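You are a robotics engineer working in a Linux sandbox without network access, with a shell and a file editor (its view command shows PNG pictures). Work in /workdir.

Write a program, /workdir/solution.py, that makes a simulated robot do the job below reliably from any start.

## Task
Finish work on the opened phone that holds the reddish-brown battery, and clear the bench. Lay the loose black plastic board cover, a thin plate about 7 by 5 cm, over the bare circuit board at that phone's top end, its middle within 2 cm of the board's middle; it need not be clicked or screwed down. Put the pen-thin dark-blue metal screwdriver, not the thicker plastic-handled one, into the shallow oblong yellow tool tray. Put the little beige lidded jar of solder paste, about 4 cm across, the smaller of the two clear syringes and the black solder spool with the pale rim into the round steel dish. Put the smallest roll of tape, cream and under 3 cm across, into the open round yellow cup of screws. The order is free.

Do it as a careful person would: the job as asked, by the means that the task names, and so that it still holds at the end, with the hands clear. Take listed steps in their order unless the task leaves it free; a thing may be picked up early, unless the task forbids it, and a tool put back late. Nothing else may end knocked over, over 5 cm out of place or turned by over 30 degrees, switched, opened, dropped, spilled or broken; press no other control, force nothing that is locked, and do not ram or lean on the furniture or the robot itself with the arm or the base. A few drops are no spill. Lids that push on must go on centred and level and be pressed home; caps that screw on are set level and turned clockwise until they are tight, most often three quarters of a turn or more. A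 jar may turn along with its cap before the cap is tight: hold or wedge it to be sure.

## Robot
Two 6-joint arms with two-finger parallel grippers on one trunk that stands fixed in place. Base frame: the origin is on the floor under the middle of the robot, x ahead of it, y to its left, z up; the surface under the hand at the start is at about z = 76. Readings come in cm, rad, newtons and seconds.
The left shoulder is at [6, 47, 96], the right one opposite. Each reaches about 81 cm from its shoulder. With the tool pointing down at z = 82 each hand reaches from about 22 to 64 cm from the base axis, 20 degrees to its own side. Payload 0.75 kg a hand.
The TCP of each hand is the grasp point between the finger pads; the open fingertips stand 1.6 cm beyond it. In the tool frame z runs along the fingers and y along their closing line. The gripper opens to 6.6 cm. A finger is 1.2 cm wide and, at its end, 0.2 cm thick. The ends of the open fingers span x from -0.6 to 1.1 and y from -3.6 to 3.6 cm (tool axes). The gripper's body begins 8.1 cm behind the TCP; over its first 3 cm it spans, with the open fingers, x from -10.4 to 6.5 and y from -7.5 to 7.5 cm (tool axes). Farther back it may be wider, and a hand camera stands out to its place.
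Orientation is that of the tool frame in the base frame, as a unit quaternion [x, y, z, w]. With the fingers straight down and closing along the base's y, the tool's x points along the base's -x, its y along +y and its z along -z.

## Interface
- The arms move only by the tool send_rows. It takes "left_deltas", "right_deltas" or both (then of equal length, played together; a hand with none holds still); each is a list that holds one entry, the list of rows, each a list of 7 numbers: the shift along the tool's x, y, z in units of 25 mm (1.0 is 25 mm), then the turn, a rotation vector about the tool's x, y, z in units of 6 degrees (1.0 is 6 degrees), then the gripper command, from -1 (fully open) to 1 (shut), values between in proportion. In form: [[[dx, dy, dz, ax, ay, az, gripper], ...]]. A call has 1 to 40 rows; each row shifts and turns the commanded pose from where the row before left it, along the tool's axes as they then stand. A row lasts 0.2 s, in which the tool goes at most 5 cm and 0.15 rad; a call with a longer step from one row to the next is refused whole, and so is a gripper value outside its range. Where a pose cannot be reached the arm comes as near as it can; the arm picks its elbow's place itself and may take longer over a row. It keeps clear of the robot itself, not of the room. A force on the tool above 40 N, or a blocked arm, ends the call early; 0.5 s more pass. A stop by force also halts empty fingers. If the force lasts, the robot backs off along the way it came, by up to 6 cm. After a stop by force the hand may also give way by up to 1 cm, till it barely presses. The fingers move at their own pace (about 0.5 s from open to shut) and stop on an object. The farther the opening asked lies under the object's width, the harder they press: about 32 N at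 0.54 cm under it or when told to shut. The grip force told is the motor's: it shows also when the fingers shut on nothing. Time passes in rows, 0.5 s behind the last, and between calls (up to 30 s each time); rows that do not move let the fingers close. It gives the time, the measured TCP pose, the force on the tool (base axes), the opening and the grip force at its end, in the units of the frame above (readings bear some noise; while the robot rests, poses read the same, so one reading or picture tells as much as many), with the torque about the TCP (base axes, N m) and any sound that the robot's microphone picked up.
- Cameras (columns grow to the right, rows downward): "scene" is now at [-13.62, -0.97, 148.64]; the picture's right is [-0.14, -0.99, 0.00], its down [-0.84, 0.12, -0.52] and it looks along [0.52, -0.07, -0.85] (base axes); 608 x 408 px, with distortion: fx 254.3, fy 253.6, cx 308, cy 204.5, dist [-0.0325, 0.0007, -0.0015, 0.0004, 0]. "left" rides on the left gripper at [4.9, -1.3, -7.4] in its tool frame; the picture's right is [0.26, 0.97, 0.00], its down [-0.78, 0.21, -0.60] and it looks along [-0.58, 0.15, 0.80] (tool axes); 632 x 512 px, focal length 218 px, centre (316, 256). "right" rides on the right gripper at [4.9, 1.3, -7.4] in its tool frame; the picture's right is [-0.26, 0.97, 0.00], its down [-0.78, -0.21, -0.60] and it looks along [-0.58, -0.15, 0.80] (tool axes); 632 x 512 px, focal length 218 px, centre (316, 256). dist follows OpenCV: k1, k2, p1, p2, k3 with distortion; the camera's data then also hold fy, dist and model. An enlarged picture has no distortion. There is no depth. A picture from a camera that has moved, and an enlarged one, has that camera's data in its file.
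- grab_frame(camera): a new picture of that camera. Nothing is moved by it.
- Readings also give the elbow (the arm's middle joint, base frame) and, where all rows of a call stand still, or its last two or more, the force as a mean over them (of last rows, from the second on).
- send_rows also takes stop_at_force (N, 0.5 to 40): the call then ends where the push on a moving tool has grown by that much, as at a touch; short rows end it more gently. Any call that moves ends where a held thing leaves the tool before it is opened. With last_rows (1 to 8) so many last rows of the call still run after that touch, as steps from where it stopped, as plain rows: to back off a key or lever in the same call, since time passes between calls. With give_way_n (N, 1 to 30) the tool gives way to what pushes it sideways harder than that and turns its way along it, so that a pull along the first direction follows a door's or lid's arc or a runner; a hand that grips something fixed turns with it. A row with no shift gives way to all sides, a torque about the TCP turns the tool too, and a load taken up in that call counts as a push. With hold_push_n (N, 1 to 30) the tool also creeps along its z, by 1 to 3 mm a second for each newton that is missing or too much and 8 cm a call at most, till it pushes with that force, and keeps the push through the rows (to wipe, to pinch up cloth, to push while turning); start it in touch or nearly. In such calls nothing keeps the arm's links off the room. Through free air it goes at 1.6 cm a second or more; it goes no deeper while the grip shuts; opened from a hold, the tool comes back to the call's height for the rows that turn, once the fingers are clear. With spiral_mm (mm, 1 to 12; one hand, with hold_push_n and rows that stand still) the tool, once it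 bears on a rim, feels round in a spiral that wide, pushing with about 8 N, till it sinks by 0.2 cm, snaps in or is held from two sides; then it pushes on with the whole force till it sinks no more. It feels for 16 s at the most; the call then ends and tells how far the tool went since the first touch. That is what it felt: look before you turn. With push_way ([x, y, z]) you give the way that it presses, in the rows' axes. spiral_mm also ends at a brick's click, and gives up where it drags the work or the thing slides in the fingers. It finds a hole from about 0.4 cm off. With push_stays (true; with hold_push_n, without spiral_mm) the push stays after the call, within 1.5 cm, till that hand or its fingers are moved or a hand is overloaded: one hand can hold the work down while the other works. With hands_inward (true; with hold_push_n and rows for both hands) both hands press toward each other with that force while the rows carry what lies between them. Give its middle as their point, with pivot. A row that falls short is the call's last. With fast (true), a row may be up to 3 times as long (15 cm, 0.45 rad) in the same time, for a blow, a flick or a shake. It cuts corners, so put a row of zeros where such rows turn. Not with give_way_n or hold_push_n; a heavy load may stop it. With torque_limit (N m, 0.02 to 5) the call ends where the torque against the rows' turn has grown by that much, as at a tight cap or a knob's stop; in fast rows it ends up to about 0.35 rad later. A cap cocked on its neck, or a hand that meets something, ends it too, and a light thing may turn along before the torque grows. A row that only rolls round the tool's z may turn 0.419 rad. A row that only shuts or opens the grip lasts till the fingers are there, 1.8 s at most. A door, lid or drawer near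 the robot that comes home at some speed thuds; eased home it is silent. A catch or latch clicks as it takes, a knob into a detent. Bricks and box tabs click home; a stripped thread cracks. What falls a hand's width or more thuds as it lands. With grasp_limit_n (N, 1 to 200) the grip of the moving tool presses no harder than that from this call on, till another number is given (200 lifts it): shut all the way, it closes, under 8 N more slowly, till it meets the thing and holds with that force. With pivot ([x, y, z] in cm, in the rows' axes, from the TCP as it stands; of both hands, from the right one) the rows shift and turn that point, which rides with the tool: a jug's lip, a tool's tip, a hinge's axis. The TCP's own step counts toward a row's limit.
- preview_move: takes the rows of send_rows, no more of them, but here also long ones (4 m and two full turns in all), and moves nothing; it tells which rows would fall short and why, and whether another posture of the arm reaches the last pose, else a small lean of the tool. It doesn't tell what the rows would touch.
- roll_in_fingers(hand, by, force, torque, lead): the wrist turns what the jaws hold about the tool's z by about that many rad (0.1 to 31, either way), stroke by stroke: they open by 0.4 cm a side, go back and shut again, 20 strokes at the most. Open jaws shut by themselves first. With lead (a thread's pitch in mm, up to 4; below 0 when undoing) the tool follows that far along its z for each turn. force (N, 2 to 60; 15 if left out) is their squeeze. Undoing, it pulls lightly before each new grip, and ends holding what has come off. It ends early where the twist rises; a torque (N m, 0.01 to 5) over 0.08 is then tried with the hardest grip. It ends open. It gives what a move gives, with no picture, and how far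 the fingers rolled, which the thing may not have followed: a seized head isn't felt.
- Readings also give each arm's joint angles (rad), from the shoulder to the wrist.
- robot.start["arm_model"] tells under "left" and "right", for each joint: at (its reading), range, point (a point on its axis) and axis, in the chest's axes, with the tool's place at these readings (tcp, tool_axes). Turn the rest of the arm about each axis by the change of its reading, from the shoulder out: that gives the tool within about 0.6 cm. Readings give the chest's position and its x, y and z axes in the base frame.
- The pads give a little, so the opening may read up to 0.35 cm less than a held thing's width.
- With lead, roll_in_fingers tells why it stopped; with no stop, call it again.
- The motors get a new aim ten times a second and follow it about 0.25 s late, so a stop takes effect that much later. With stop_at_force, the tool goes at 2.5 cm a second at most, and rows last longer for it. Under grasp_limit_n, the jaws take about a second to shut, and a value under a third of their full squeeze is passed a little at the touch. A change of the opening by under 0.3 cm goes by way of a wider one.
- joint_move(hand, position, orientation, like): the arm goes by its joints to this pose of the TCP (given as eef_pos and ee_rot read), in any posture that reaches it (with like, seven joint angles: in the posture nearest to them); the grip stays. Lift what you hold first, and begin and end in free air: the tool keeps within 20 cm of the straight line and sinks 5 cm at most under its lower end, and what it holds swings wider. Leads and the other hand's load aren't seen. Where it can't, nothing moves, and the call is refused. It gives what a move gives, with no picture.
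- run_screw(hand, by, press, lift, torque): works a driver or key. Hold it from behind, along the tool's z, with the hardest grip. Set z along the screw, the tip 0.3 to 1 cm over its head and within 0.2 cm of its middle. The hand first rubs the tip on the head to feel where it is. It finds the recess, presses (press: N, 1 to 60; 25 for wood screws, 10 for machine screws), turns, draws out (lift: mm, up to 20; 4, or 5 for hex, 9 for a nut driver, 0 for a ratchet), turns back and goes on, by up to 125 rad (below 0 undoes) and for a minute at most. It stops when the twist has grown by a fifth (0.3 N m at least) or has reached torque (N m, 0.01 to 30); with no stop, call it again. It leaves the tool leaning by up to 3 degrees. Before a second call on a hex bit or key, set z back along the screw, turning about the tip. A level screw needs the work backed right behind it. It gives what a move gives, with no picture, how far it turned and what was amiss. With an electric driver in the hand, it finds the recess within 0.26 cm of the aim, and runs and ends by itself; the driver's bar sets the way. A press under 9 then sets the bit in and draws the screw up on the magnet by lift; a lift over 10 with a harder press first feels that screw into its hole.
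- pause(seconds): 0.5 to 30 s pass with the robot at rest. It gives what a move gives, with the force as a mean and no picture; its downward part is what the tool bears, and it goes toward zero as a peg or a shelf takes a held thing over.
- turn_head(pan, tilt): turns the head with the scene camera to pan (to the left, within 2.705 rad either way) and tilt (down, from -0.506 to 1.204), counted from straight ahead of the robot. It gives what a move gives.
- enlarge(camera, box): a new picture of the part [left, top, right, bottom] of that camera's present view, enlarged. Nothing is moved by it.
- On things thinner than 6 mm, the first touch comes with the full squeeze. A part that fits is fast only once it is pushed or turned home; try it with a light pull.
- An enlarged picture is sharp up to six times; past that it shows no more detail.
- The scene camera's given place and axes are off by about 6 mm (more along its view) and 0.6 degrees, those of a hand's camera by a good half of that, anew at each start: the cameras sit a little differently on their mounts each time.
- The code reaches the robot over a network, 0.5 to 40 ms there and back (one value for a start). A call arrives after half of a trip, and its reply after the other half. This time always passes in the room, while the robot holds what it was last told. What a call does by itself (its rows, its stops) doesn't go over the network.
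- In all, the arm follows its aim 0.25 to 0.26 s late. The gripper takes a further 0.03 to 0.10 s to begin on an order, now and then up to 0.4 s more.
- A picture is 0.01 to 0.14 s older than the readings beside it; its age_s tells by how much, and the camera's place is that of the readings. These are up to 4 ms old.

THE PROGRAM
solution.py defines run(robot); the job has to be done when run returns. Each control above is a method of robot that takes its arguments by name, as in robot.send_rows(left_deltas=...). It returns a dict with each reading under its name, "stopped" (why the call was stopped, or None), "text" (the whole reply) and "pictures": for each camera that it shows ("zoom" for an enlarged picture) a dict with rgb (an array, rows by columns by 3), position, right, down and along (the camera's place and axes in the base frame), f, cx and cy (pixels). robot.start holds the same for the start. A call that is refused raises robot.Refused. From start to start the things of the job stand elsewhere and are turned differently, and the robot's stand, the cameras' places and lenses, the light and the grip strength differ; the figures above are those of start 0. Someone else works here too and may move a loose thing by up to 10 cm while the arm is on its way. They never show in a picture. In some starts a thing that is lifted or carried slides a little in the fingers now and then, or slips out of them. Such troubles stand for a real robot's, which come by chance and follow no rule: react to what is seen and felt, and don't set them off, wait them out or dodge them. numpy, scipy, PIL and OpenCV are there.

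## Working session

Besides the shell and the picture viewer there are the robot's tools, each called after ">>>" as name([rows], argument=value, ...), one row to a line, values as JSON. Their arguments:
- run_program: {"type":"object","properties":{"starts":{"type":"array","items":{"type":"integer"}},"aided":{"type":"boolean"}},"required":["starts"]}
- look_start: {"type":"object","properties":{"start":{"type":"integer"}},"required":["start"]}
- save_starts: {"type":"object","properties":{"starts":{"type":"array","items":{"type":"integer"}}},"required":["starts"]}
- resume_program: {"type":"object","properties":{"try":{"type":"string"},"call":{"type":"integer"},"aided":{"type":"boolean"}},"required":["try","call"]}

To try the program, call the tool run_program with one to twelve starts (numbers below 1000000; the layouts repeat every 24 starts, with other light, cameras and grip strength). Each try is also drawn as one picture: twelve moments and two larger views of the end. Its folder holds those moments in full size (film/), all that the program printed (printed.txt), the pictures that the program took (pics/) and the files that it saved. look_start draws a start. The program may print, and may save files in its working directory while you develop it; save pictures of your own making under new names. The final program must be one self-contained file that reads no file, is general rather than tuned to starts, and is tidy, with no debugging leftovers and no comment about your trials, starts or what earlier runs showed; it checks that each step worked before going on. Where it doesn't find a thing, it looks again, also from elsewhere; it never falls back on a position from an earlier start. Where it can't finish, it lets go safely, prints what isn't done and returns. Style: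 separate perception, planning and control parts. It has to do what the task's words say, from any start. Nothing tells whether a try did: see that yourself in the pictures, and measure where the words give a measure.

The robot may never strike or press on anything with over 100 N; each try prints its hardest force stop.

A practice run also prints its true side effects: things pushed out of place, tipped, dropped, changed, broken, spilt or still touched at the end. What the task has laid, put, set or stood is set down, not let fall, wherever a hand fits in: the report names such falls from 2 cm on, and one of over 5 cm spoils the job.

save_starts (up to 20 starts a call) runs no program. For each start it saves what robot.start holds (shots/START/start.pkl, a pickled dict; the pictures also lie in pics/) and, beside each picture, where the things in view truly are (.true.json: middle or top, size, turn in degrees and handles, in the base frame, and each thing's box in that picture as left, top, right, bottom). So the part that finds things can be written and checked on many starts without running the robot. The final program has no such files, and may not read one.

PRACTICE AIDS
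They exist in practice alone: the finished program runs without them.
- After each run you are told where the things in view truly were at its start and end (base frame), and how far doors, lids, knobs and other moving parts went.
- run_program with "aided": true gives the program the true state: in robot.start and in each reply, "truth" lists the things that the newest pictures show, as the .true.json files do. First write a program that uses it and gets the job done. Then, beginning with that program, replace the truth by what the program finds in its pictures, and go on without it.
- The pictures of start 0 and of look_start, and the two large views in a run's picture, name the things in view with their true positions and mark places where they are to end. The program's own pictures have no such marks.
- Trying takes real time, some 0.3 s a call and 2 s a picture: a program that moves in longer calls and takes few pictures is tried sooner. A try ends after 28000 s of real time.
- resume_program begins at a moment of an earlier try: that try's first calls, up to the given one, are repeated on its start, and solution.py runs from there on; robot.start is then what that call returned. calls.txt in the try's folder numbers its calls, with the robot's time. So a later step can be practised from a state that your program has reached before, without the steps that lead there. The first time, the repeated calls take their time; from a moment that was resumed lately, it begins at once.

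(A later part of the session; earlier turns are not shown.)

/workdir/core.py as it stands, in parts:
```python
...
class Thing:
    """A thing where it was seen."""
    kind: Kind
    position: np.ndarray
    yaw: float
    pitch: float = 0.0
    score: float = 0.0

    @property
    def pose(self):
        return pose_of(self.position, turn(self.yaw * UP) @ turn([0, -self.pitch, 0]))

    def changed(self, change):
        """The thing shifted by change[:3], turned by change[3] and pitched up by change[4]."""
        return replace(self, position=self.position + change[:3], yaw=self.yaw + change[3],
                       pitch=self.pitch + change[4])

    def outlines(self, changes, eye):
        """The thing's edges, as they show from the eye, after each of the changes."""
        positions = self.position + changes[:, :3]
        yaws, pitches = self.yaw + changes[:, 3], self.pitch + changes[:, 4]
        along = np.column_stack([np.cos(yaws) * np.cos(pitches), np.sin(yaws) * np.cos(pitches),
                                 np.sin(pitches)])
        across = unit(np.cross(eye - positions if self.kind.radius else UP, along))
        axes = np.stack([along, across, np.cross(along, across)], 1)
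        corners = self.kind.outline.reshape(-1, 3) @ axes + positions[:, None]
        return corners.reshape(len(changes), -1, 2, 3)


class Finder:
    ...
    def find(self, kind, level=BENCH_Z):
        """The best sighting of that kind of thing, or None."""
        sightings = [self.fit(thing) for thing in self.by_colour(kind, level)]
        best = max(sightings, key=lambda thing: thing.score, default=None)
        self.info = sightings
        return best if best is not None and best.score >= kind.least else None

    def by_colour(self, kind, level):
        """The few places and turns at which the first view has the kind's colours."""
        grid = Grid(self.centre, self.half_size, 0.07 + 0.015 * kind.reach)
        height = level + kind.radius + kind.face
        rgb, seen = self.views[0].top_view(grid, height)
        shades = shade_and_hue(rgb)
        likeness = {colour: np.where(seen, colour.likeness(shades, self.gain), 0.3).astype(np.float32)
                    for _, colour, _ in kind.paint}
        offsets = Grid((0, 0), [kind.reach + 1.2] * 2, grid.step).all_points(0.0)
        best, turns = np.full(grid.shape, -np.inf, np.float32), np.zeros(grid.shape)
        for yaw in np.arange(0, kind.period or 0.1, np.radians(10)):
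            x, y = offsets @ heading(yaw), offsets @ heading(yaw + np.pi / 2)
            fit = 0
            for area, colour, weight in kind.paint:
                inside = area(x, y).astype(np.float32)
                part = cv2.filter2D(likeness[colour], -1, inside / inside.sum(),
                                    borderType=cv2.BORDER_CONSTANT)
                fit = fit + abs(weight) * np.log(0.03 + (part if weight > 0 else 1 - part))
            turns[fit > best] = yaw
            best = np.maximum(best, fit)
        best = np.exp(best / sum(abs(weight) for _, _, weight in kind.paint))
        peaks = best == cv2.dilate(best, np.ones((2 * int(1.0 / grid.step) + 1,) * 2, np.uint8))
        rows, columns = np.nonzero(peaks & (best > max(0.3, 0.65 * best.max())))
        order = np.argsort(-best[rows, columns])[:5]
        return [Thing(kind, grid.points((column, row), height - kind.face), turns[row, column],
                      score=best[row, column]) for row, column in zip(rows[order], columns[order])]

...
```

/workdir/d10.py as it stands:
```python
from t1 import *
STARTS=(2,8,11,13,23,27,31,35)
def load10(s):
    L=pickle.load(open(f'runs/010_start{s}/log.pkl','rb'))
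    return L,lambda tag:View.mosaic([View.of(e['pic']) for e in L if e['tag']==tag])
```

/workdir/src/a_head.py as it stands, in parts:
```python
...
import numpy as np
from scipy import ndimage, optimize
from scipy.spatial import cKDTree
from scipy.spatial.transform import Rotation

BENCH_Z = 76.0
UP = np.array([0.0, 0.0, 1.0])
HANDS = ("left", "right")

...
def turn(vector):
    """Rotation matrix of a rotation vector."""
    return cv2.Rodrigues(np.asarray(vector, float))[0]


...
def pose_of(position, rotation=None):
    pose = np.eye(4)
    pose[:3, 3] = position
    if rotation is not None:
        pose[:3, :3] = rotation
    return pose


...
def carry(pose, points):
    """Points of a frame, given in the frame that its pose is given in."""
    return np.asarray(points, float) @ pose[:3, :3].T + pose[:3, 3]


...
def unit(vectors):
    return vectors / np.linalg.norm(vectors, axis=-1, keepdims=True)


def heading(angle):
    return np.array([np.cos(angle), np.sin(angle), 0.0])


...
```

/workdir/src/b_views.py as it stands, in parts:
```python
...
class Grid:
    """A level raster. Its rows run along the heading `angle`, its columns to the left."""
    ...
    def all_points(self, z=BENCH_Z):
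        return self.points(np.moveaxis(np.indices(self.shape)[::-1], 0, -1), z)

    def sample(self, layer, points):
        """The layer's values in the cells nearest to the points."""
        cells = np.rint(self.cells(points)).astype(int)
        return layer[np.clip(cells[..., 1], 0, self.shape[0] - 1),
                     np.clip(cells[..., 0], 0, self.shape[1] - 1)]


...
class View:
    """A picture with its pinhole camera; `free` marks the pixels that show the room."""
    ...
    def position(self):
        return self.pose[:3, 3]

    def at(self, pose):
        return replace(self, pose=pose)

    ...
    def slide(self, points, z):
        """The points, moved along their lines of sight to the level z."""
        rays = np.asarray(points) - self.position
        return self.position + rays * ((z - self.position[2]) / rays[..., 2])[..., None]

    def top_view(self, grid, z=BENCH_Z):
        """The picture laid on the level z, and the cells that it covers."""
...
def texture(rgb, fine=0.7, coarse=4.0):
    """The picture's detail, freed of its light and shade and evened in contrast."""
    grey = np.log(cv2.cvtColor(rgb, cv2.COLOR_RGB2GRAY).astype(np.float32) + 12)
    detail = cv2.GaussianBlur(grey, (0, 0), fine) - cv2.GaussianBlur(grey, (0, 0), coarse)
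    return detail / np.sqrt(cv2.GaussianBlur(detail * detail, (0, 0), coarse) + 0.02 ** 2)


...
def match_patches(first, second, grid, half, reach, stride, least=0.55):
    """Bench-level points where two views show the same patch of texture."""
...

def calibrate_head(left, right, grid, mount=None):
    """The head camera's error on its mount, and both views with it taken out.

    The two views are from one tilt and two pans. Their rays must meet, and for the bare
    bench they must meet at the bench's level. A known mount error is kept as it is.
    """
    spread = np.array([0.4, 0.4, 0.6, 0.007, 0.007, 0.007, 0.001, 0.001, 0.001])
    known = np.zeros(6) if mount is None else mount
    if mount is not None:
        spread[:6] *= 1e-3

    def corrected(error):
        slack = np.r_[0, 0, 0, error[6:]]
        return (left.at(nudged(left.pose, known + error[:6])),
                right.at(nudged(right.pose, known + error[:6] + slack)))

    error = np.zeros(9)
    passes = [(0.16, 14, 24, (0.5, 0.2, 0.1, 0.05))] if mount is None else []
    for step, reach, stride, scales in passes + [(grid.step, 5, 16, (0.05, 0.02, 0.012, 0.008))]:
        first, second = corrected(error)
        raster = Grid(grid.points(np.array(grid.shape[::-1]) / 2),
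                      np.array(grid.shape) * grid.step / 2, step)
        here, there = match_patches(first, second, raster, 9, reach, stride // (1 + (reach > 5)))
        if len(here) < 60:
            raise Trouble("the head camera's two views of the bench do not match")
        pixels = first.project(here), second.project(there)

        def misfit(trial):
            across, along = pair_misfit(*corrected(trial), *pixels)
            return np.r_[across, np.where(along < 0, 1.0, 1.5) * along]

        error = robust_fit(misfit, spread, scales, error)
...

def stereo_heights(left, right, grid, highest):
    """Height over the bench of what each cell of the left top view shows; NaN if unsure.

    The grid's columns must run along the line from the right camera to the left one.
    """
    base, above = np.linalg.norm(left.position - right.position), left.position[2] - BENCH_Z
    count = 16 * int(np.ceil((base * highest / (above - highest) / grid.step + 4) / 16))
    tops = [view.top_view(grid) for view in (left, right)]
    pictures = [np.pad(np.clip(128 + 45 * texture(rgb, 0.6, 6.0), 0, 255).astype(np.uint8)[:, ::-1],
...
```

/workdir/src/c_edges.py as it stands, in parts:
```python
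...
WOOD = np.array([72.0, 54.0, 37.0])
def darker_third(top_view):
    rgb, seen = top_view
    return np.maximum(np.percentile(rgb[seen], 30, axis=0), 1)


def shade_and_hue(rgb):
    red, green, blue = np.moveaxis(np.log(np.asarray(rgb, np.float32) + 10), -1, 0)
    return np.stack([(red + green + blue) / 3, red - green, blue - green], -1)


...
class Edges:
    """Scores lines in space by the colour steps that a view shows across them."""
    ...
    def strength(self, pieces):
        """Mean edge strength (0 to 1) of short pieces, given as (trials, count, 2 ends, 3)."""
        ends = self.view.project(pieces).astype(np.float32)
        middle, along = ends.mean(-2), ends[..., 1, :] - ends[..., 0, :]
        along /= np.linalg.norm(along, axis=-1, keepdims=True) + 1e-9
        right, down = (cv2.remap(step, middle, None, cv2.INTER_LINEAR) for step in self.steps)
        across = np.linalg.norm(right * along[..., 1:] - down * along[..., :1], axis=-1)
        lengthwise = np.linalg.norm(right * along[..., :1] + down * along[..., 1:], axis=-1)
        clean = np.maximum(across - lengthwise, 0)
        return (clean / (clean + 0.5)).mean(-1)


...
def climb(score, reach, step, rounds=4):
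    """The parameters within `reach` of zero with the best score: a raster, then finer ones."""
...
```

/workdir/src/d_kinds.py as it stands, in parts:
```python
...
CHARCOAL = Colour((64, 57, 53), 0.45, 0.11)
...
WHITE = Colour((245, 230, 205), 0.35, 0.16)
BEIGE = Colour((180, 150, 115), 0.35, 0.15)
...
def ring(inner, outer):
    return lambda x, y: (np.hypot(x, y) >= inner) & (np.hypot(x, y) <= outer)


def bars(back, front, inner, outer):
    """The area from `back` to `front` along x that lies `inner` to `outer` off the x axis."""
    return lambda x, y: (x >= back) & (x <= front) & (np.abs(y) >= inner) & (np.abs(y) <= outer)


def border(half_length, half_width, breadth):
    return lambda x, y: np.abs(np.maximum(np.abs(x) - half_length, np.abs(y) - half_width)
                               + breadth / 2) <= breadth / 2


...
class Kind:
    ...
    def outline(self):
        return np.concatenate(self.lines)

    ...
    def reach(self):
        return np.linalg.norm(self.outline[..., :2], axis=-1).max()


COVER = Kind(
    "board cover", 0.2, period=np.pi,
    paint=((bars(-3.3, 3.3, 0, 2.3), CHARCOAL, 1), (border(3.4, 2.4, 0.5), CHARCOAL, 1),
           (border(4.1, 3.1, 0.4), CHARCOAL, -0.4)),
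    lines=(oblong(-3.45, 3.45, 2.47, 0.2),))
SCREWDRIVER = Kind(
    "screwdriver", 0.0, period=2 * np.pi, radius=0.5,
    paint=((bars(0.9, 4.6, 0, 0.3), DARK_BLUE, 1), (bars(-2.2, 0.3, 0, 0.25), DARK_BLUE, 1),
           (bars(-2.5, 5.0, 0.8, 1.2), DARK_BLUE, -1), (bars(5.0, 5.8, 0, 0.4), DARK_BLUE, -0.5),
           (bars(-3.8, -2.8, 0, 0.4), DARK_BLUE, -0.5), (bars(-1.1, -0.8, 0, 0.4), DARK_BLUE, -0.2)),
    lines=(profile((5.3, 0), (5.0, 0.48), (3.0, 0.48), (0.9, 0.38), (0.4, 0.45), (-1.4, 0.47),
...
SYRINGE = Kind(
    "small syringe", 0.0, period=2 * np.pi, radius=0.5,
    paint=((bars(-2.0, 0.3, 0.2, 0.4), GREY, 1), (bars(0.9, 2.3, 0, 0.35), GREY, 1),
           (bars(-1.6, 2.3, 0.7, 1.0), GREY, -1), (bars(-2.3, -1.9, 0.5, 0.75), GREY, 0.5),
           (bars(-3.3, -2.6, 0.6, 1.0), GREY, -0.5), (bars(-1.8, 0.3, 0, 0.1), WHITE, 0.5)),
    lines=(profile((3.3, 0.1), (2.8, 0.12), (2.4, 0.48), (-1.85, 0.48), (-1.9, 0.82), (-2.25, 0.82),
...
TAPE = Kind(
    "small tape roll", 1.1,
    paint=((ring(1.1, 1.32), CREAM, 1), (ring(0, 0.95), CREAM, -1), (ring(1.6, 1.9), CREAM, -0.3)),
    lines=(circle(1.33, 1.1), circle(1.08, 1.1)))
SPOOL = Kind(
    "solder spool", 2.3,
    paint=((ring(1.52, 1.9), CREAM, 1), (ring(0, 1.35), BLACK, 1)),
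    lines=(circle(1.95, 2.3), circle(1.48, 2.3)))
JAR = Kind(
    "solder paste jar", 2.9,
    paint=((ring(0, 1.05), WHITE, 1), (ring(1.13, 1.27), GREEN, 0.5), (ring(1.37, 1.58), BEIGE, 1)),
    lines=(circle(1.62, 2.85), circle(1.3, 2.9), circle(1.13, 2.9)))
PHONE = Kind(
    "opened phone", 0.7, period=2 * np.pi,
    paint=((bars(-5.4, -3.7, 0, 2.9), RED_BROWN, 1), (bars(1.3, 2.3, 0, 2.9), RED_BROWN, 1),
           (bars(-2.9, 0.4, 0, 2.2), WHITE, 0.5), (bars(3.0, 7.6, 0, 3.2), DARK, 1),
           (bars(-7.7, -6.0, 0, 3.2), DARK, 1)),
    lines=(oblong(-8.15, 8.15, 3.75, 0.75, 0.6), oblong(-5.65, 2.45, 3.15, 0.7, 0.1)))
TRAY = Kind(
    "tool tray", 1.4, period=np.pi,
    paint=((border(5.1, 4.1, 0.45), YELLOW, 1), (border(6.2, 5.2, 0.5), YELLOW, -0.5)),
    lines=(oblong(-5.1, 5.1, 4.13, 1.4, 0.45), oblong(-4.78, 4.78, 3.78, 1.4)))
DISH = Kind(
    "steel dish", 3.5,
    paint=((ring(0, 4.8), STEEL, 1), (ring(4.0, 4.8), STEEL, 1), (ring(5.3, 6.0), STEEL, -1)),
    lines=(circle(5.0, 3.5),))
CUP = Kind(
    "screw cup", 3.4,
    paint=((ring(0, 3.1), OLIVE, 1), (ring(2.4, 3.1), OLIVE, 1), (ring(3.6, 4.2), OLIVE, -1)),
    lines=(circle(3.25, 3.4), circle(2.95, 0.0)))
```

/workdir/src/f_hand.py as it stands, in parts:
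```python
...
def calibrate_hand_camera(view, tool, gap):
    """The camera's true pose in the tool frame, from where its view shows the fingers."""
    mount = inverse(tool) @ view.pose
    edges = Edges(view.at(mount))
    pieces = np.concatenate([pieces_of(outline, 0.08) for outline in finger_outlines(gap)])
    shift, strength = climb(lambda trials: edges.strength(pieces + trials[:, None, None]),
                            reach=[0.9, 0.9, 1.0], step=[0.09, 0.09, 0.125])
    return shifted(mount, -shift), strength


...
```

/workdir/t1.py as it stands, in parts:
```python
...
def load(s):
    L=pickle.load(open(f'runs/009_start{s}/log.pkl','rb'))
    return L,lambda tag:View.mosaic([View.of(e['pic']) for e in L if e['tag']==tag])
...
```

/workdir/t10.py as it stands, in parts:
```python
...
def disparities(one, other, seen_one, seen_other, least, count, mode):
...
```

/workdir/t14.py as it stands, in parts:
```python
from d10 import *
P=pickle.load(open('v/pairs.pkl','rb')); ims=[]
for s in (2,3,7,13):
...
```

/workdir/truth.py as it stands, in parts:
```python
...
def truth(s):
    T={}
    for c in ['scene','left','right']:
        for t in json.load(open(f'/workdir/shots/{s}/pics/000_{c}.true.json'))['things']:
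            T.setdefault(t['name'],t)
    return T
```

View /workdir/v/a.png

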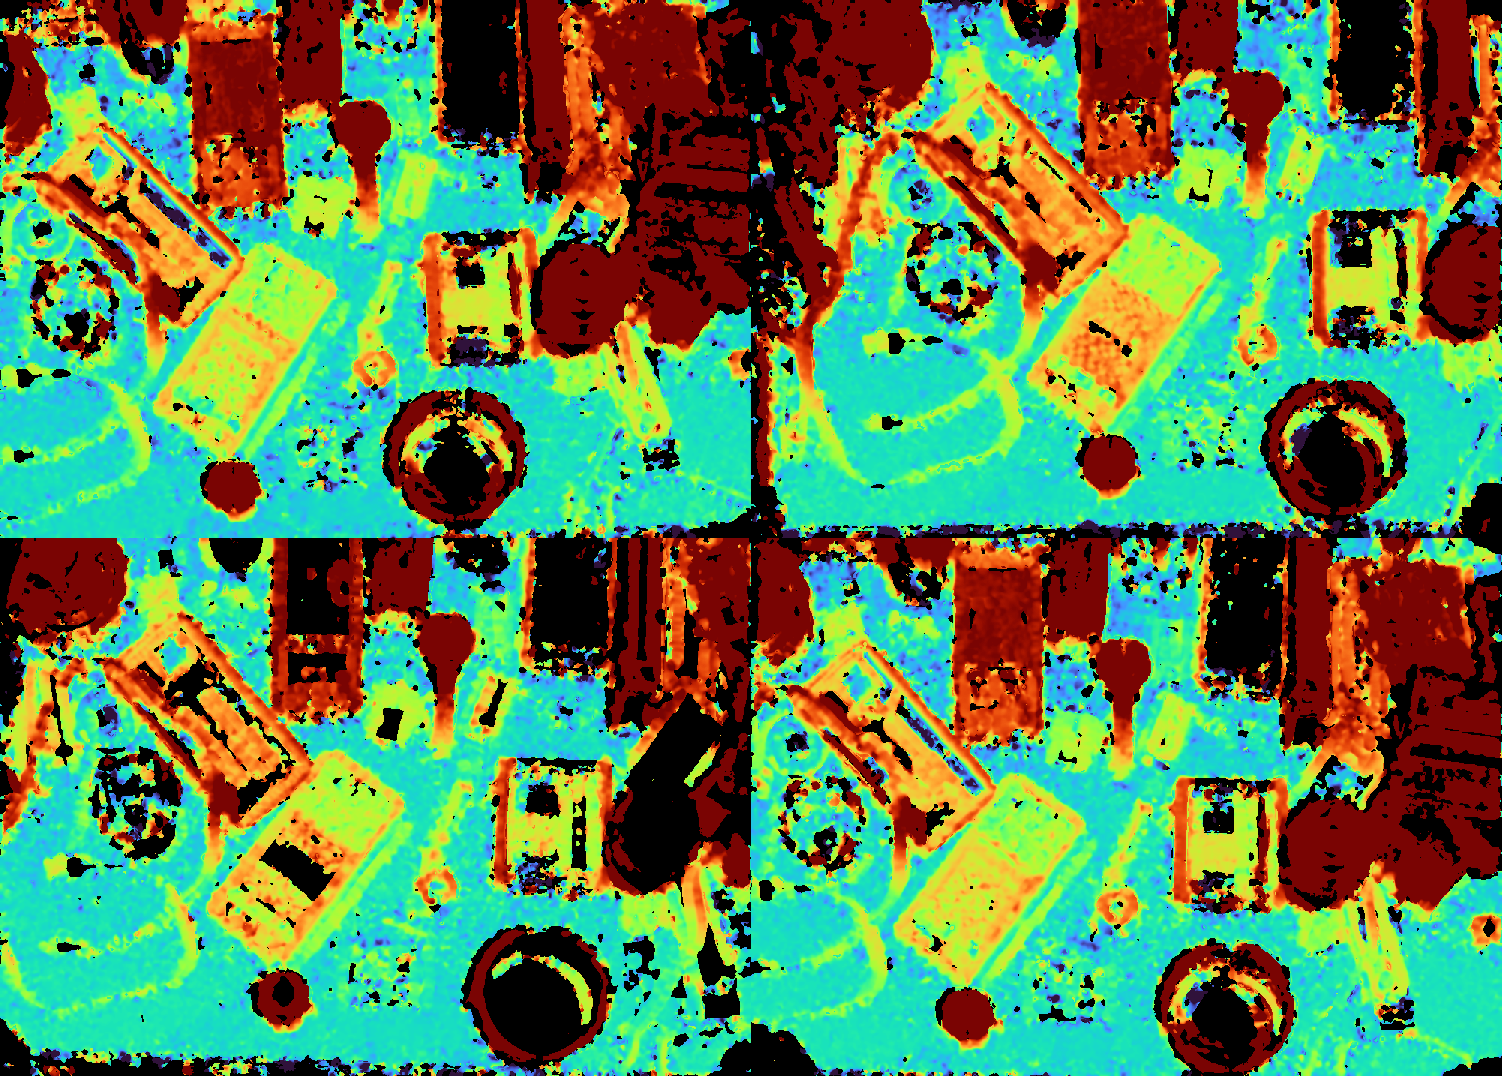

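```bash
cd /workdir && python3 - <<'E'
s=open('src/b_views.py').read()
i=s.index('def stereo_heights')
s=s[:i]+'''def disparities(left, right, least, count):
    """By how many columns each pixel lies further left in the right picture; NaN if unsure.

    Each picture is given as its pixels and the mask of those that show something.
    """
    margin = count + max(least, 0)
    pictures = [np.pad(np.clip(128 + 45 * texture(rgb, 0.6, 6.0), 0, 255).astype(np.uint8),
                       ((0, 0), (margin, 8))) for rgb, _ in (left, right)]
    matcher = cv2.StereoSGBM_create(
        minDisparity=least, numDisparities=count, blockSize=5, P1=400, P2=3200, disp12MaxDiff=1,
        preFilterCap=63, uniquenessRatio=12, speckleWindowSize=120, speckleRange=1)
    shift = (matcher.compute(*pictures)[:, margin:-8] / 16).astype(np.float32)
    seen_left, seen_right = (cv2.erode(seen.astype(np.uint8), np.ones((17, 17), np.uint8))
                             for _, seen in (left, right))
    sure = (shift >= least) & (seen_left > 0)
    one, other = texture(left[0]), texture(right[0])
    rows, columns = np.indices(shift.shape, np.float32)

    def mean(layer):
        return cv2.GaussianBlur(layer, (0, 0), 2.5)

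    slope = cv2.Sobel(one, cv2.CV_32F, 1, 0, scale=1 / 8)
    for _ in range(2):
        moved = cv2.remap(other, columns - shift, rows, cv2.INTER_CUBIC)
        aim = shift * slope * slope + (moved - one) * slope
        better = mean(aim * sure) / (mean(slope * slope * sure) + 1e-6)
        shift = np.where(np.abs(better - shift) < 0.7, better, shift)
    moved = cv2.remap(other, columns - shift, rows, cv2.INTER_CUBIC)
    sure &= cv2.remap(seen_right, columns - shift, rows, cv2.INTER_NEAREST) > 0
    sure &= mean(one * moved) > 0.7 * np.sqrt(mean(one * one) * mean(moved * moved))
    sure &= mean(slope * slope) > 0.004
    return np.where(sure, shift, np.nan)


def bench_heights(left, right, grid, highest=22.0):
    """Height over the bench of what each cell of the left top view shows; NaN if unsure.

    The grid's columns must run along the line from the right camera to the left one.
    """
    base, above = np.linalg.norm(left.position - right.position), left.position[2] - BENCH_Z
    count = 16 * int(np.ceil((base * highest / (above - highest) / grid.step + 4) / 16))
    mirrored = [[np.ascontiguousarray(layer[:, ::-1]) for layer in view.top_view(grid)]
                for view in (left, right)]
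    shift = disparities(*mirrored, -3, count)[:, ::-1] * grid.step
    return above * shift / (base + shift)


def room_points(left, right, focal=560.0, nearest=35.0, farthest=140.0):
    """The points of the room that two views agree on."""
    base = np.linalg.norm(right.position - left.position)
    across = unit(right.position - left.position)
    down = unit(np.cross(left.pose[:3, 2] + right.pose[:3, 2], across))
    axes = np.column_stack([across, down, np.cross(across, down)])
    size = int(1.7 * focal), int(1.5 * focal)
    lens = np.array([[focal, 0, size[0] / 2], [0, focal, size[1] / 2], [0, 0, 1]])
    pictures = []
    for view in (left, right):
        warp = lens @ axes.T @ view.pose[:3, :3] @ np.linalg.inv(view.lens)
        pictures.append((cv2.warpPerspective(view.rgb, warp, size),
                         cv2.warpPerspective(view.free, warp, size) == 255))
    least = int(focal * base / farthest)
    shift = disparities(*pictures, least, 16 * int((focal * base / nearest - least) / 16 + 1))
    rows, columns = np.nonzero(np.isfinite(shift))
    rays = np.column_stack([columns, rows, np.ones(len(rows))]) @ (axes @ np.linalg.inv(lens)).T
    return left.position + rays * (focal * base / shift[rows, columns])[:, None]


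def without_strays(points, cell, least):
    """The points that have at least so many others in the cells round them."""
    cells = np.floor((points - points.min(0)) / cell).astype(int)
    counts = np.zeros(cells.max(0) + 1, np.float32)
    np.add.at(counts, tuple(cells.T), 1)
    near = 27 * ndimage.uniform_filter(counts, 3, mode="constant")
    return points[(near[tuple(cells.T)] >= least) & (counts[tuple(cells.T)] >= least / 10)]


'''
s=s.replace('''def calibrate_head(left, right, grid, mount=None):''','''def calibrate_head(left, right, mount=None):''')
s=s.replace("[(grid.step, 5, 16,","[(0.06, 5, 16,")
s=s.replace('''        raster = Grid(grid.points(np.array(grid.shape[::-1]) / 2),
                      np.array(grid.shape) * grid.step / 2, step)
        here, there = match_patches(first, second, raster, 9, reach, stride // (1 + (reach > 5)))
''','''        grid = Grid(BENCH_MIDDLE, BENCH_HALF, step)
        here, there = match_patches(first, second, grid, 9, reach, stride)
''')
s=s.replace("[(0.16, 14, 24, (0.5","[(0.16, 14, 12, (0.5")
open('src/b_views.py','w').write(s)
s=open('src/a_head.py').read()
s=s.replace("BENCH_Z = 76.0\n","BENCH_Z = 76.0\nBENCH_MIDDLE, BENCH_HALF = (43.5, 0.0), (22.5, 32.0)   # the part that the hands can reach\n")
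s=s.replace("from scipy import ndimage, optimize\nfrom scipy.spatial import cKDTree\n","from scipy import ndimage\n")
open('src/a_head.py','w').write(s)

s=open('src/d_kinds.py').read()
s=s.replace('''def bars(back''','''def strip(back, front, right, left):
    return lambda x, y: (x >= back) & (x <= front) & (y >= right) & (y <= left)


def bars(back''')
s=s.replace('''    paint=((bars(-3.3, 3.3, 0, 2.3), CHARCOAL, 1), (border(3.4, 2.4, 0.5), CHARCOAL, 1),
           (border(4.1, 3.1, 0.4), CHARCOAL, -0.4)),''','''    paint=((strip(-3.3, 3.3, -2.0, 2.0), CHARCOAL, 1), (strip(-3.3, 3.3, 2.0, 2.35), CHARCOAL, 1),
           (strip(-3.3, 3.3, -2.35, -2.0), CHARCOAL, 1), (border(4.1, 3.1, 0.4), CHARCOAL, -0.5)),''')
s=s.replace("(ring(1.37, 1.58), BEIGE, 1)),","(ring(1.37, 1.58), BEIGE, 1),\n           (ring(1.9, 2.3), WHITE, -0.3)),")
s=s.replace('"screw cup", 3.4,','"screw cup", 1.7,')
s=s.replace('''        return np.linalg.norm(self.outline[..., :2], axis=-1).max()
''','''        return np.linalg.norm(self.outline[..., :2], axis=-1).max()

    @cached_property
    def bounds(self):
        return self.outline.min((0, 1)), self.outline.max((0, 1))

    def rise(self, pitch):
        """How high the origin lies over the level that the thing rests on."""
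        low, high = self.bounds
        return self.radius + max(-low[0] * np.sin(pitch), -high[0] * np.sin(pitch))
''')
open('src/d_kinds.py','w').write(s)

s=open('src/c_edges.py').read()
s=s.replace('''"""Mean edge strength (0 to 1) of short pieces, given as (trials, count, 2 ends, 3)."""''','''"""Edge strength (0 to 1) of short pieces, given as (trials, count, 2 ends, 3)."""''')
s=s.replace("return (clean / (clean + 0.5)).mean(-1)","return clean / (clean + 0.5)")
open('src/c_edges.py','w').write(s)
E
cat > src/e_find.py <<'E'
# ======================================================================================
# Perception: finding things
# ======================================================================================

@dataclass(frozen=True, eq=False)
class Thing:
    """A thing where it was seen."""
    kind: Kind
    position: np.ndarray
    yaw: float = 0.0
    pitch: float = 0.0
    score: float = 0.0

    @property
    def pose(self):
        return pose_of(self.position, turn(self.yaw * UP) @ turn([0, -self.pitch, 0]))

    @property
    def level(self):
        """The z of what it rests on."""
        return self.position[2] - self.kind.rise(self.pitch)

    def outside(self, points):
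        """How far points lie outside the thing, seen from above; under 0 within it."""
        local = ((points - self.position) @ turn(self.yaw * UP))[..., :2]
        if not self.kind.period:
            return np.linalg.norm(local, axis=-1) - self.kind.reach
        low, high = self.kind.bounds
        return np.maximum(low[:2] - local, local - high[:2]).max(-1)

    def changed(self, change):
        """The thing shifted by change[:3], turned by change[3] and pitched up by change[4]."""
        return replace(self, position=self.position + change[:3], yaw=self.yaw + change[3],
                       pitch=self.pitch + change[4])

    def outlines(self, changes, eye):
        """The thing's edges, as they show from the eye, after each of the changes."""
        positions = self.position + changes[:, :3]
        yaws, pitches = self.yaw + changes[:, 3], self.pitch + changes[:, 4]
        along = np.column_stack([np.cos(yaws) * np.cos(pitches), np.sin(yaws) * np.cos(pitches),
                                 np.sin(pitches)])
        across = unit(np.cross(eye - positions if self.kind.radius else UP, along))
        axes = np.stack([along, across, np.cross(along, across)], 1)
        corners = self.kind.outline.reshape(-1, 3) @ axes + positions[:, None]
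        return corners.reshape(len(changes), -1, 2, 3)


class Finder:
    """Finds things in views of one moment: by colour in the first view, then by edges."""

    def __init__(self, views, gain, centre, half_size):
        self.view, self.gain = views[0], gain
        self.edges = [Edges(view) for view in views]
        self.centre, self.half_size = centre, half_size

    def find(self, kind, level_under):
        """The best sighting of that kind of thing, or None."""
        sightings = []
        for rough in self.by_colour(kind):
            thing = self.laid(rough, level_under(rough))
            thing = self.snap(thing, 0.3 + 0.12 * min(kind.reach, 5.0))
            if kind.radius:
                thing = self.snap(self.pitched(thing), 0.15)
            sightings.append(replace(thing, score=thing.score * rough.score))
        self.info = sightings
        best = max(sightings, key=lambda thing: thing.score, default=None)
        return best if best is not None and best.score >= kind.least else None

    def by_colour(self, kind):
        """The few places and turns at which the first view has the kind's colours."""
        grid = Grid(self.centre, self.half_size, 0.07 + 0.015 * kind.reach)
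        height = BENCH_Z + kind.radius + kind.face
        rgb, seen = self.view.top_view(grid, height)
        shades = shade_and_hue(rgb)
        likeness = {colour: np.where(seen, colour.likeness(shades, self.gain), np.float32(0.4))
                    for _, colour, _ in kind.paint}
        offsets = Grid((0, 0), [kind.reach + 1.2] * 2, grid.step).all_points(0.0)
        best, yaws = np.full(grid.shape, -np.inf, np.float32), np.zeros(grid.shape)
        for yaw in np.arange(0, kind.period or 0.1, np.radians(10)):
            x, y = offsets @ heading(yaw), offsets @ heading(yaw + np.pi / 2)
            fit = 0
            for area, colour, weight in kind.paint:
                inside = area(x, y).astype(np.float32)
                part = cv2.filter2D(likeness[colour], -1, inside / inside.sum(),
                                    borderType=cv2.BORDER_CONSTANT)
                fit = fit + abs(weight) * np.log(0.03 + (part if weight > 0 else 1 - part))
            yaws[fit > best] = yaw
            best = np.maximum(best, fit)
        best = np.exp(best / sum(abs(weight) for _, _, weight in kind.paint))
        peaks = best == cv2.dilate(best, np.ones((2 * int(1.0 / grid.step) + 1,) * 2, np.uint8))
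        rows, columns = np.nonzero(peaks & (best > max(0.4, 0.7 * best.max())))
        order = np.argsort(-best[rows, columns])[:5]
        return [Thing(kind, grid.points((column, row), height - kind.face), yaws[row, column],
                      score=best[row, column]) for row, column in zip(rows[order], columns[order])]

    def laid(self, thing, level):
        """The thing, moved along the line of sight till it rests on the level."""
        face = thing.position + thing.kind.face * UP
        moved = self.view.slide(face, face[2] + level - thing.level)
        return replace(thing, position=thing.position + moved - face)

    def strength(self, thing, changes):
        edges = self.edges[0]
        return edges.strength(thing.outlines(changes, edges.view.position)).mean(-1)

    def support(self, thing):
        """How well (0 to 1) the views show each part of the thing's outline."""
        strengths = np.mean([edges.strength(thing.outlines(np.zeros((1, 5)), edges.view.position))[0]
                             for edges in self.edges], axis=0)
        parts = [part.mean() for part in np.array_split(strengths, 10)]
        return np.exp(np.mean(np.log(np.add(parts, 0.02))))

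    def snap(self, thing, reach):
        """The thing, moved on its level by up to `reach` onto its edges, and scored by them."""
        def changes(trials):
            return np.insert(trials, [2, 3], 0, axis=1)

        twist = min(0.1, reach / 3) if thing.kind.period else 0.0
        best, _ = climb(lambda trials: self.strength(thing, changes(trials)),
                        [reach, reach, twist], [0.14, 0.14, 0.22 / thing.kind.reach])
        thing = thing.changed(changes(best[None])[0])
        return replace(thing, score=self.support(thing))

    def pitched(self, rod):
        """A level rod with one end raised as far as its length in the picture calls for."""
        sight = rod.position - self.view.position
        sight /= sight[2]

        def changes(trials):
            rises = np.array([rod.kind.rise(pitch) - rod.kind.radius for pitch in trials[:, 1]])
            shifts = np.outer(rises, sight) + np.outer(trials[:, 0], heading(rod.yaw))
            sideways = sight @ heading(rod.yaw + np.pi / 2) * np.tan(trials[:, 1])
            return np.column_stack([shifts, np.arcsin(np.clip(sideways, -1, 1)), trials[:, 1]])

        best, _ = climb(lambda trials: self.strength(rod, changes(trials)) - 0.1 * np.abs(trials[:, 1]),
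                        [0.75, 0.4], [0.15, 0.08])
        return rod.changed(changes(best[None])[0])


class Survey:
    """What two calibrated views of the head camera tell of the bench."""

    def __init__(self, left, right):
        self.view = left
        base = left.position - right.position
        self.grid = Grid(BENCH_MIDDLE, BENCH_HALF, 0.06, np.arctan2(-base[0], base[1]))
        self.heights = bench_heights(left, right, self.grid)
        heights, spots = self.heights[::2, ::2], self.grid.all_points()[::2, ::2]
        known = heights > -0.6
        self.points = without_strays(
            left.slide(spots[known], BENCH_Z + np.maximum(heights[known], 0)), 0.3, 14)
        self.gain = darker_third(left.top_view(Grid(BENCH_MIDDLE, (20, 28), 0.2))) / WOOD
        self.finder = Finder((left, right), self.gain, BENCH_MIDDLE, BENCH_HALF)
        self.things = {}

    def seen_height(self, points):
        """Height over the bench of what hides these points of it from the head."""
        return self.grid.sample(self.heights, points)

    def find(self, kind):
        if kind not in self.things:
            self.things[kind] = self.finder.find(kind, self.level_under)
        return self.things[kind]

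    def vessels(self):
        """The bare vessels, in whose walls and floors stereo can't be trusted."""
        return [vessel for vessel in map(self.find, FLOORS) if vessel is not None]

    def level_under(self, thing):
        """The z of the surface round the thing."""
        if thing.kind in DESTINATIONS:
            return BENCH_Z
        for vessel in self.vessels():
            if vessel.outside(thing.position) < 0:
                return vessel.level + FLOORS[vessel.kind]
        band = self.points[np.abs(thing.outside(self.points) - 0.8) < 0.4, 2]
        level = np.median(band) if len(band) > 20 else BENCH_Z
        return level if level > BENCH_Z + 0.4 else BENCH_Z

    def points_without(self, things):
        """The stereo points whose lines of sight pass clear of the things."""
        points = self.points
        for thing in things:
            top = carry(thing.pose, thing.kind.outline)[..., 2].max() + thing.kind.radius
            for z in np.linspace(thing.level, top, 4):
                points = points[thing.outside(self.view.slide(points, z)) > 0.4]
        return points


E
python3 - <<'E'
s=open('/workdir/src/d_kinds.py').read()
s=s.rstrip()+'''

DESTINATIONS = (PHONE, TRAY, DISH, CUP)
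FLOORS = {DISH: 0.15, CUP: 0.3}


'''
open('/workdir/src/d_kinds.py','w').write(s)
E
sed -i 's/edges.strength(pieces + trials\[:, None, None\]),/edges.strength(pieces + trials[:, None, None]).mean(-1),/' src/f_hand.py
cat > t13.py <<'E'
from d10 import *
from truth import truth
P=pickle.load(open('v/pairs.pkl','rb'))
KINDS=dict(cover=COVER,driver=SCREWDRIVER,syr=SYRINGE,tape=TAPE,spool=SPOOL,jar=JAR,phone=PHONE,tray=TRAY,dish=DISH,cup=CUP)
sel=sys.argv[1:] or list(KINDS)
t=time.time(); S={s:Survey(*[View(*v) for v in P[s]]) for s in (0,3,7,2,11,13,31)}; print((time.time()-t)/7)
for s in S: S[s].vessels()
for n in sel:
    k=KINDS[n]; print(n); 
    for s in S:
        off=truth(s)['board cover']['centre'][1]-4; t=time.time(); f=S[s].finder; f.find(k,S[s].level_under)
        r=sorted(f.info,key=lambda a:-a.score)
        if not r: print('  ',s,'none'); continue
        b=r[0]; ref=S[s].find(TAPE).position*[1,1,0]-[36.4,0.3,-76]
        print('  ',s,(b.position-ref).round(2),round(np.degrees(b.yaw),1),round(np.degrees(b.pitch)),'=%.2f'%b.score,'e%.2f'%f.support(b),'|',' '.join('%.2f@%d,%d'%(x.score,x.position[0],x.position[1]-off) for x in r[1:3]),'%.1fs'%(time.time()-t))
E
python3 t13.py
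```

```text
1.2121010848454066
cover
   0 [30.08  3.9  -0.  ] 90.4 0 =0.60 e0.63 | 0.19@39,-26 0.12@23,28 2.3s
   3 [29.96  3.98 -0.  ] 90.0 0 =0.59 e0.62 | 0.10@23,37 2.3s
   7 [29.86  4.04 -0.  ] 90.0 0 =0.47 e0.72 | 0.40@42,7 0.27@42,-8 2.4s
   2 [30.13  3.86 -0.  ] 90.4 0 =0.54 e0.59 | 0.21@38,-26 2.3s
   11 [30.17  3.99 -0.  ] 89.6 0 =0.59 e0.64 |  2.2s
   13 [30.13  3.84 -0.  ] 90.8 0 =0.53 e0.59 | 0.23@38,-26 0.15@22,28 1.8s
   31 [30.07  3.92 -0.  ] 90.0 0 =0.59 e0.63 |  1.5s
driver
   0 [40.4   0.21  0.55] 337.8 -1 =0.63 e0.68 | 0.47@41,0 3.9s
   3 [40.43  0.21  0.55] 337.2 1 =0.62 e0.68 | 0.47@42,-1 4.5s
   7 [40.39  0.22  0.52] 337.2 1 =0.66 e0.73 | 0.49@42,0 4.2s
   2 [40.26  0.28  0.5 ] 337.3 0 =0.62 e0.67 | 0.48@41,0 4.6s
   11 [40.33  0.19  0.5 ] 337.0 0 =0.65 e0.71 | 0.50@40,-1 4.1s
   13 [40.28  0.28  0.5 ] 337.6 0 =0.65 e0.69 | 0.49@41,0 4.4s
   31 [40.4   0.24  0.5 ] 337.3 0 =0.62 e0.67 | 0.47@41,0 3.9s
syr
   0 [49.89  0.28  1.37] 2.0 17 =0.67 e0.68 | 0.44@51,0 0.32@47,29 7.0s
   3 [50.    0.22  1.46] 1.8 18 =0.63 e0.65 | 0.46@52,0 0.32@47,29 6.2s
   7 [49.84  0.23  1.55] 2.2 20 =0.67 e0.66 | 0.44@52,0 0.39@38,15 5.6s
   2 [49.76  0.29  1.28] 1.9 15 =0.69 e0.69 | 0.30@46,29 0.27@48,31 5.6s
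   11 [49.79  0.04  1.37] 1.2 17 =0.73 e0.73 | 0.44@50,0 0.33@47,28 6.0s
   13 [49.75  0.31  1.34] 2.0 16 =0.64 e0.69 | 0.30@46,29 0.28@48,30 5.7s
   31 [49.81  0.25  1.4 ] 1.0 17 =0.59 e0.65 | 0.31@47,29 0.29@49,31 5.7s
tape
   0 [36.4  0.3  0. ] 0.0 0 =0.90 e0.90 | 0.31@50,27 0.25@33,22 0.3s
   3 [36.4  0.3  0. ] 0.0 0 =0.85 e0.88 | 0.24@34,21 0.21@49,3 0.3s
   7 [36.4  0.3  0. ] 0.0 0 =0.73 e0.76 | 0.28@51,27 0.20@34,22 0.3s
   2 [36.4  0.3  0. ] 0.0 0 =0.88 e0.89 | 0.43@52,0 0.23@33,21 0.3s
   11 [36.4  0.3  0. ] 0.0 0 =0.88 e0.90 | 0.33@50,26 0.26@33,20 0.3s
   13 [36.4  0.3  0. ] 0.0 0 =0.90 e0.90 | 0.31@49,27 0.27@32,21 0.3s
   31 [36.4  0.3  0. ] 0.0 0 =0.90 e0.89 | 0.25@33,21 0.21@33,19 0.3s
spool
   0 [54.65  0.38  0.  ] 0.0 0 =0.83 e0.91 |  0.2s
   3 [54.95  0.29  0.  ] 0.0 0 =0.88 e0.90 |  0.2s
   7 [54.87  0.3   0.  ] 0.0 0 =0.79 e0.83 | 0.10@49,-20 0.09@51,-20 0.3s
   2 [54.39  0.39  0.  ] 0.0 0 =0.78 e0.90 |  0.2s
   11 [54.55  0.09  0.  ] 0.0 0 =0.83 e0.92 |  0.2s
   13 [54.43  0.42  0.  ] 0.0 0 =0.82 e0.91 |  0.1s
   31 [54.62  0.35  0.  ] 0.0 0 =0.82 e0.90 |  0.1s
jar
   0 [26.64 11.84  0.  ] 0.0 0 =0.69 e0.76 |  0.2s
   3 [26.55 12.03  0.  ] 0.0 0 =0.71 e0.74 |  0.3s
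   7 [26.48 12.09  0.  ] 0.0 0 =0.40 e0.40 | 0.18@26,-21 0.16@53,8 0.4s
   2 [26.72 11.67  0.  ] 0.0 0 =0.70 e0.78 |  0.2s
   11 [26.86 11.91  0.  ] 0.0 0 =0.71 e0.80 |  0.3s
   13 [26.71 11.66  0.  ] 0.0 0 =0.70 e0.80 |  0.2s
   31 [26.67 11.81  0.  ] 0.0 0 =0.73 e0.77 |  0.2s
phone
   0 [38.68 10.41 -0.  ] 325.1 0 =0.55 e0.68 | 0.36@35,12 1.8s
   3 [38.83 10.52 -0.  ] 324.7 0 =0.53 e0.67 | 0.38@36,12 2.4s
   7 [38.81 10.67 -0.  ] 324.7 0 =0.61 e0.68 | 0.42@36,12 0.12@39,-17 4.0s
   2 [38.66 10.23 -0.  ] 325.1 0 =0.47 e0.60 | 0.34@34,12 2.4s
   11 [38.78 10.28 -0.  ] 324.1 0 =0.54 e0.65 | 0.37@34,11 2.4s
   13 [38.68 10.22 -0.  ] 325.1 0 =0.49 e0.60 | 0.36@34,12 2.4s
   31 [38.67 10.37 -0.  ] 324.9 0 =0.55 e0.67 | 0.37@35,12 2.4s
tray
   0 [41.68 -8.51  0.  ] 0.0 0 =0.57 e0.71 |  0.8s
   3 [41.7  -8.71  0.  ] -0.3 0 =0.56 e0.68 |  0.8s
   7 [41.23 -8.64  0.  ] -0.3 0 =0.44 e0.57 | 0.16@30,30 0.14@41,24 1.9s
   2 [41.7 -8.4  0. ] -0.3 0 =0.54 e0.66 |  0.8s
   11 [41.51 -8.55  0.  ] -1.0 0 =0.56 e0.72 |  0.8s
   13 [41.63 -8.42  0.  ] 0.0 0 =0.57 e0.66 |  0.8s
   31 [41.64 -8.51  0.  ] -0.3 0 =0.59 e0.72 |  0.8s
dish
   0 [27.92 -6.08  0.  ] 0.0 0 =0.69 e0.75 | 0.08@42,-18 0.1s
   3 [27.16 -5.45  0.  ] 0.0 0 =0.65 e0.75 | 0.21@57,11 0.09@44,-18 0.2s
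   7 [27.02 -7.59  0.  ] 0.0 0 =0.73 e0.72 | 0.13@53,-22 0.13@38,-21 0.2s
   2 [28.   -5.61  0.  ] 0.0 0 =0.58 e0.61 |  0.1s
   11 [28.82 -7.19  0.  ] 0.0 0 =0.64 e0.71 | 0.09@41,-19 0.2s
   13 [27.54 -8.32  0.  ] 0.0 0 =0.44 e0.49 | 0.08@41,-18 0.2s
   31 [27.29 -7.53  0.  ] 0.0 0 =0.59 e0.67 | 0.16@56,12 0.08@42,-18 0.2s
cup
   0 [41.06 23.4  -0.  ] 0.0 0 =0.26 e0.34 | 0.17@41,23 0.2s
   3 [41.27 23.63 -0.  ] 0.0 0 =0.26 e0.33 | 0.17@42,23 0.2s
   7 [41.26 23.8  -0.  ] 0.0 0 =0.16 e0.22 | 0.14@42,23 0.08@36,22 0.2s
   2 [40.92 23.12 -0.  ] 0.0 0 =0.27 e0.34 | 0.17@40,23 0.2s
   11 [41.45 23.13 -0.  ] 0.0 0 =0.30 e0.38 | 0.17@40,22 0.1s
   13 [40.94 23.18 -0.  ] 0.0 0 =0.26 e0.33 | 0.18@40,23 0.1s
   31 [41.11 23.37 -0.  ] 0.0 0 =0.27 e0.34 | 0.18@41,23 0.1s
```

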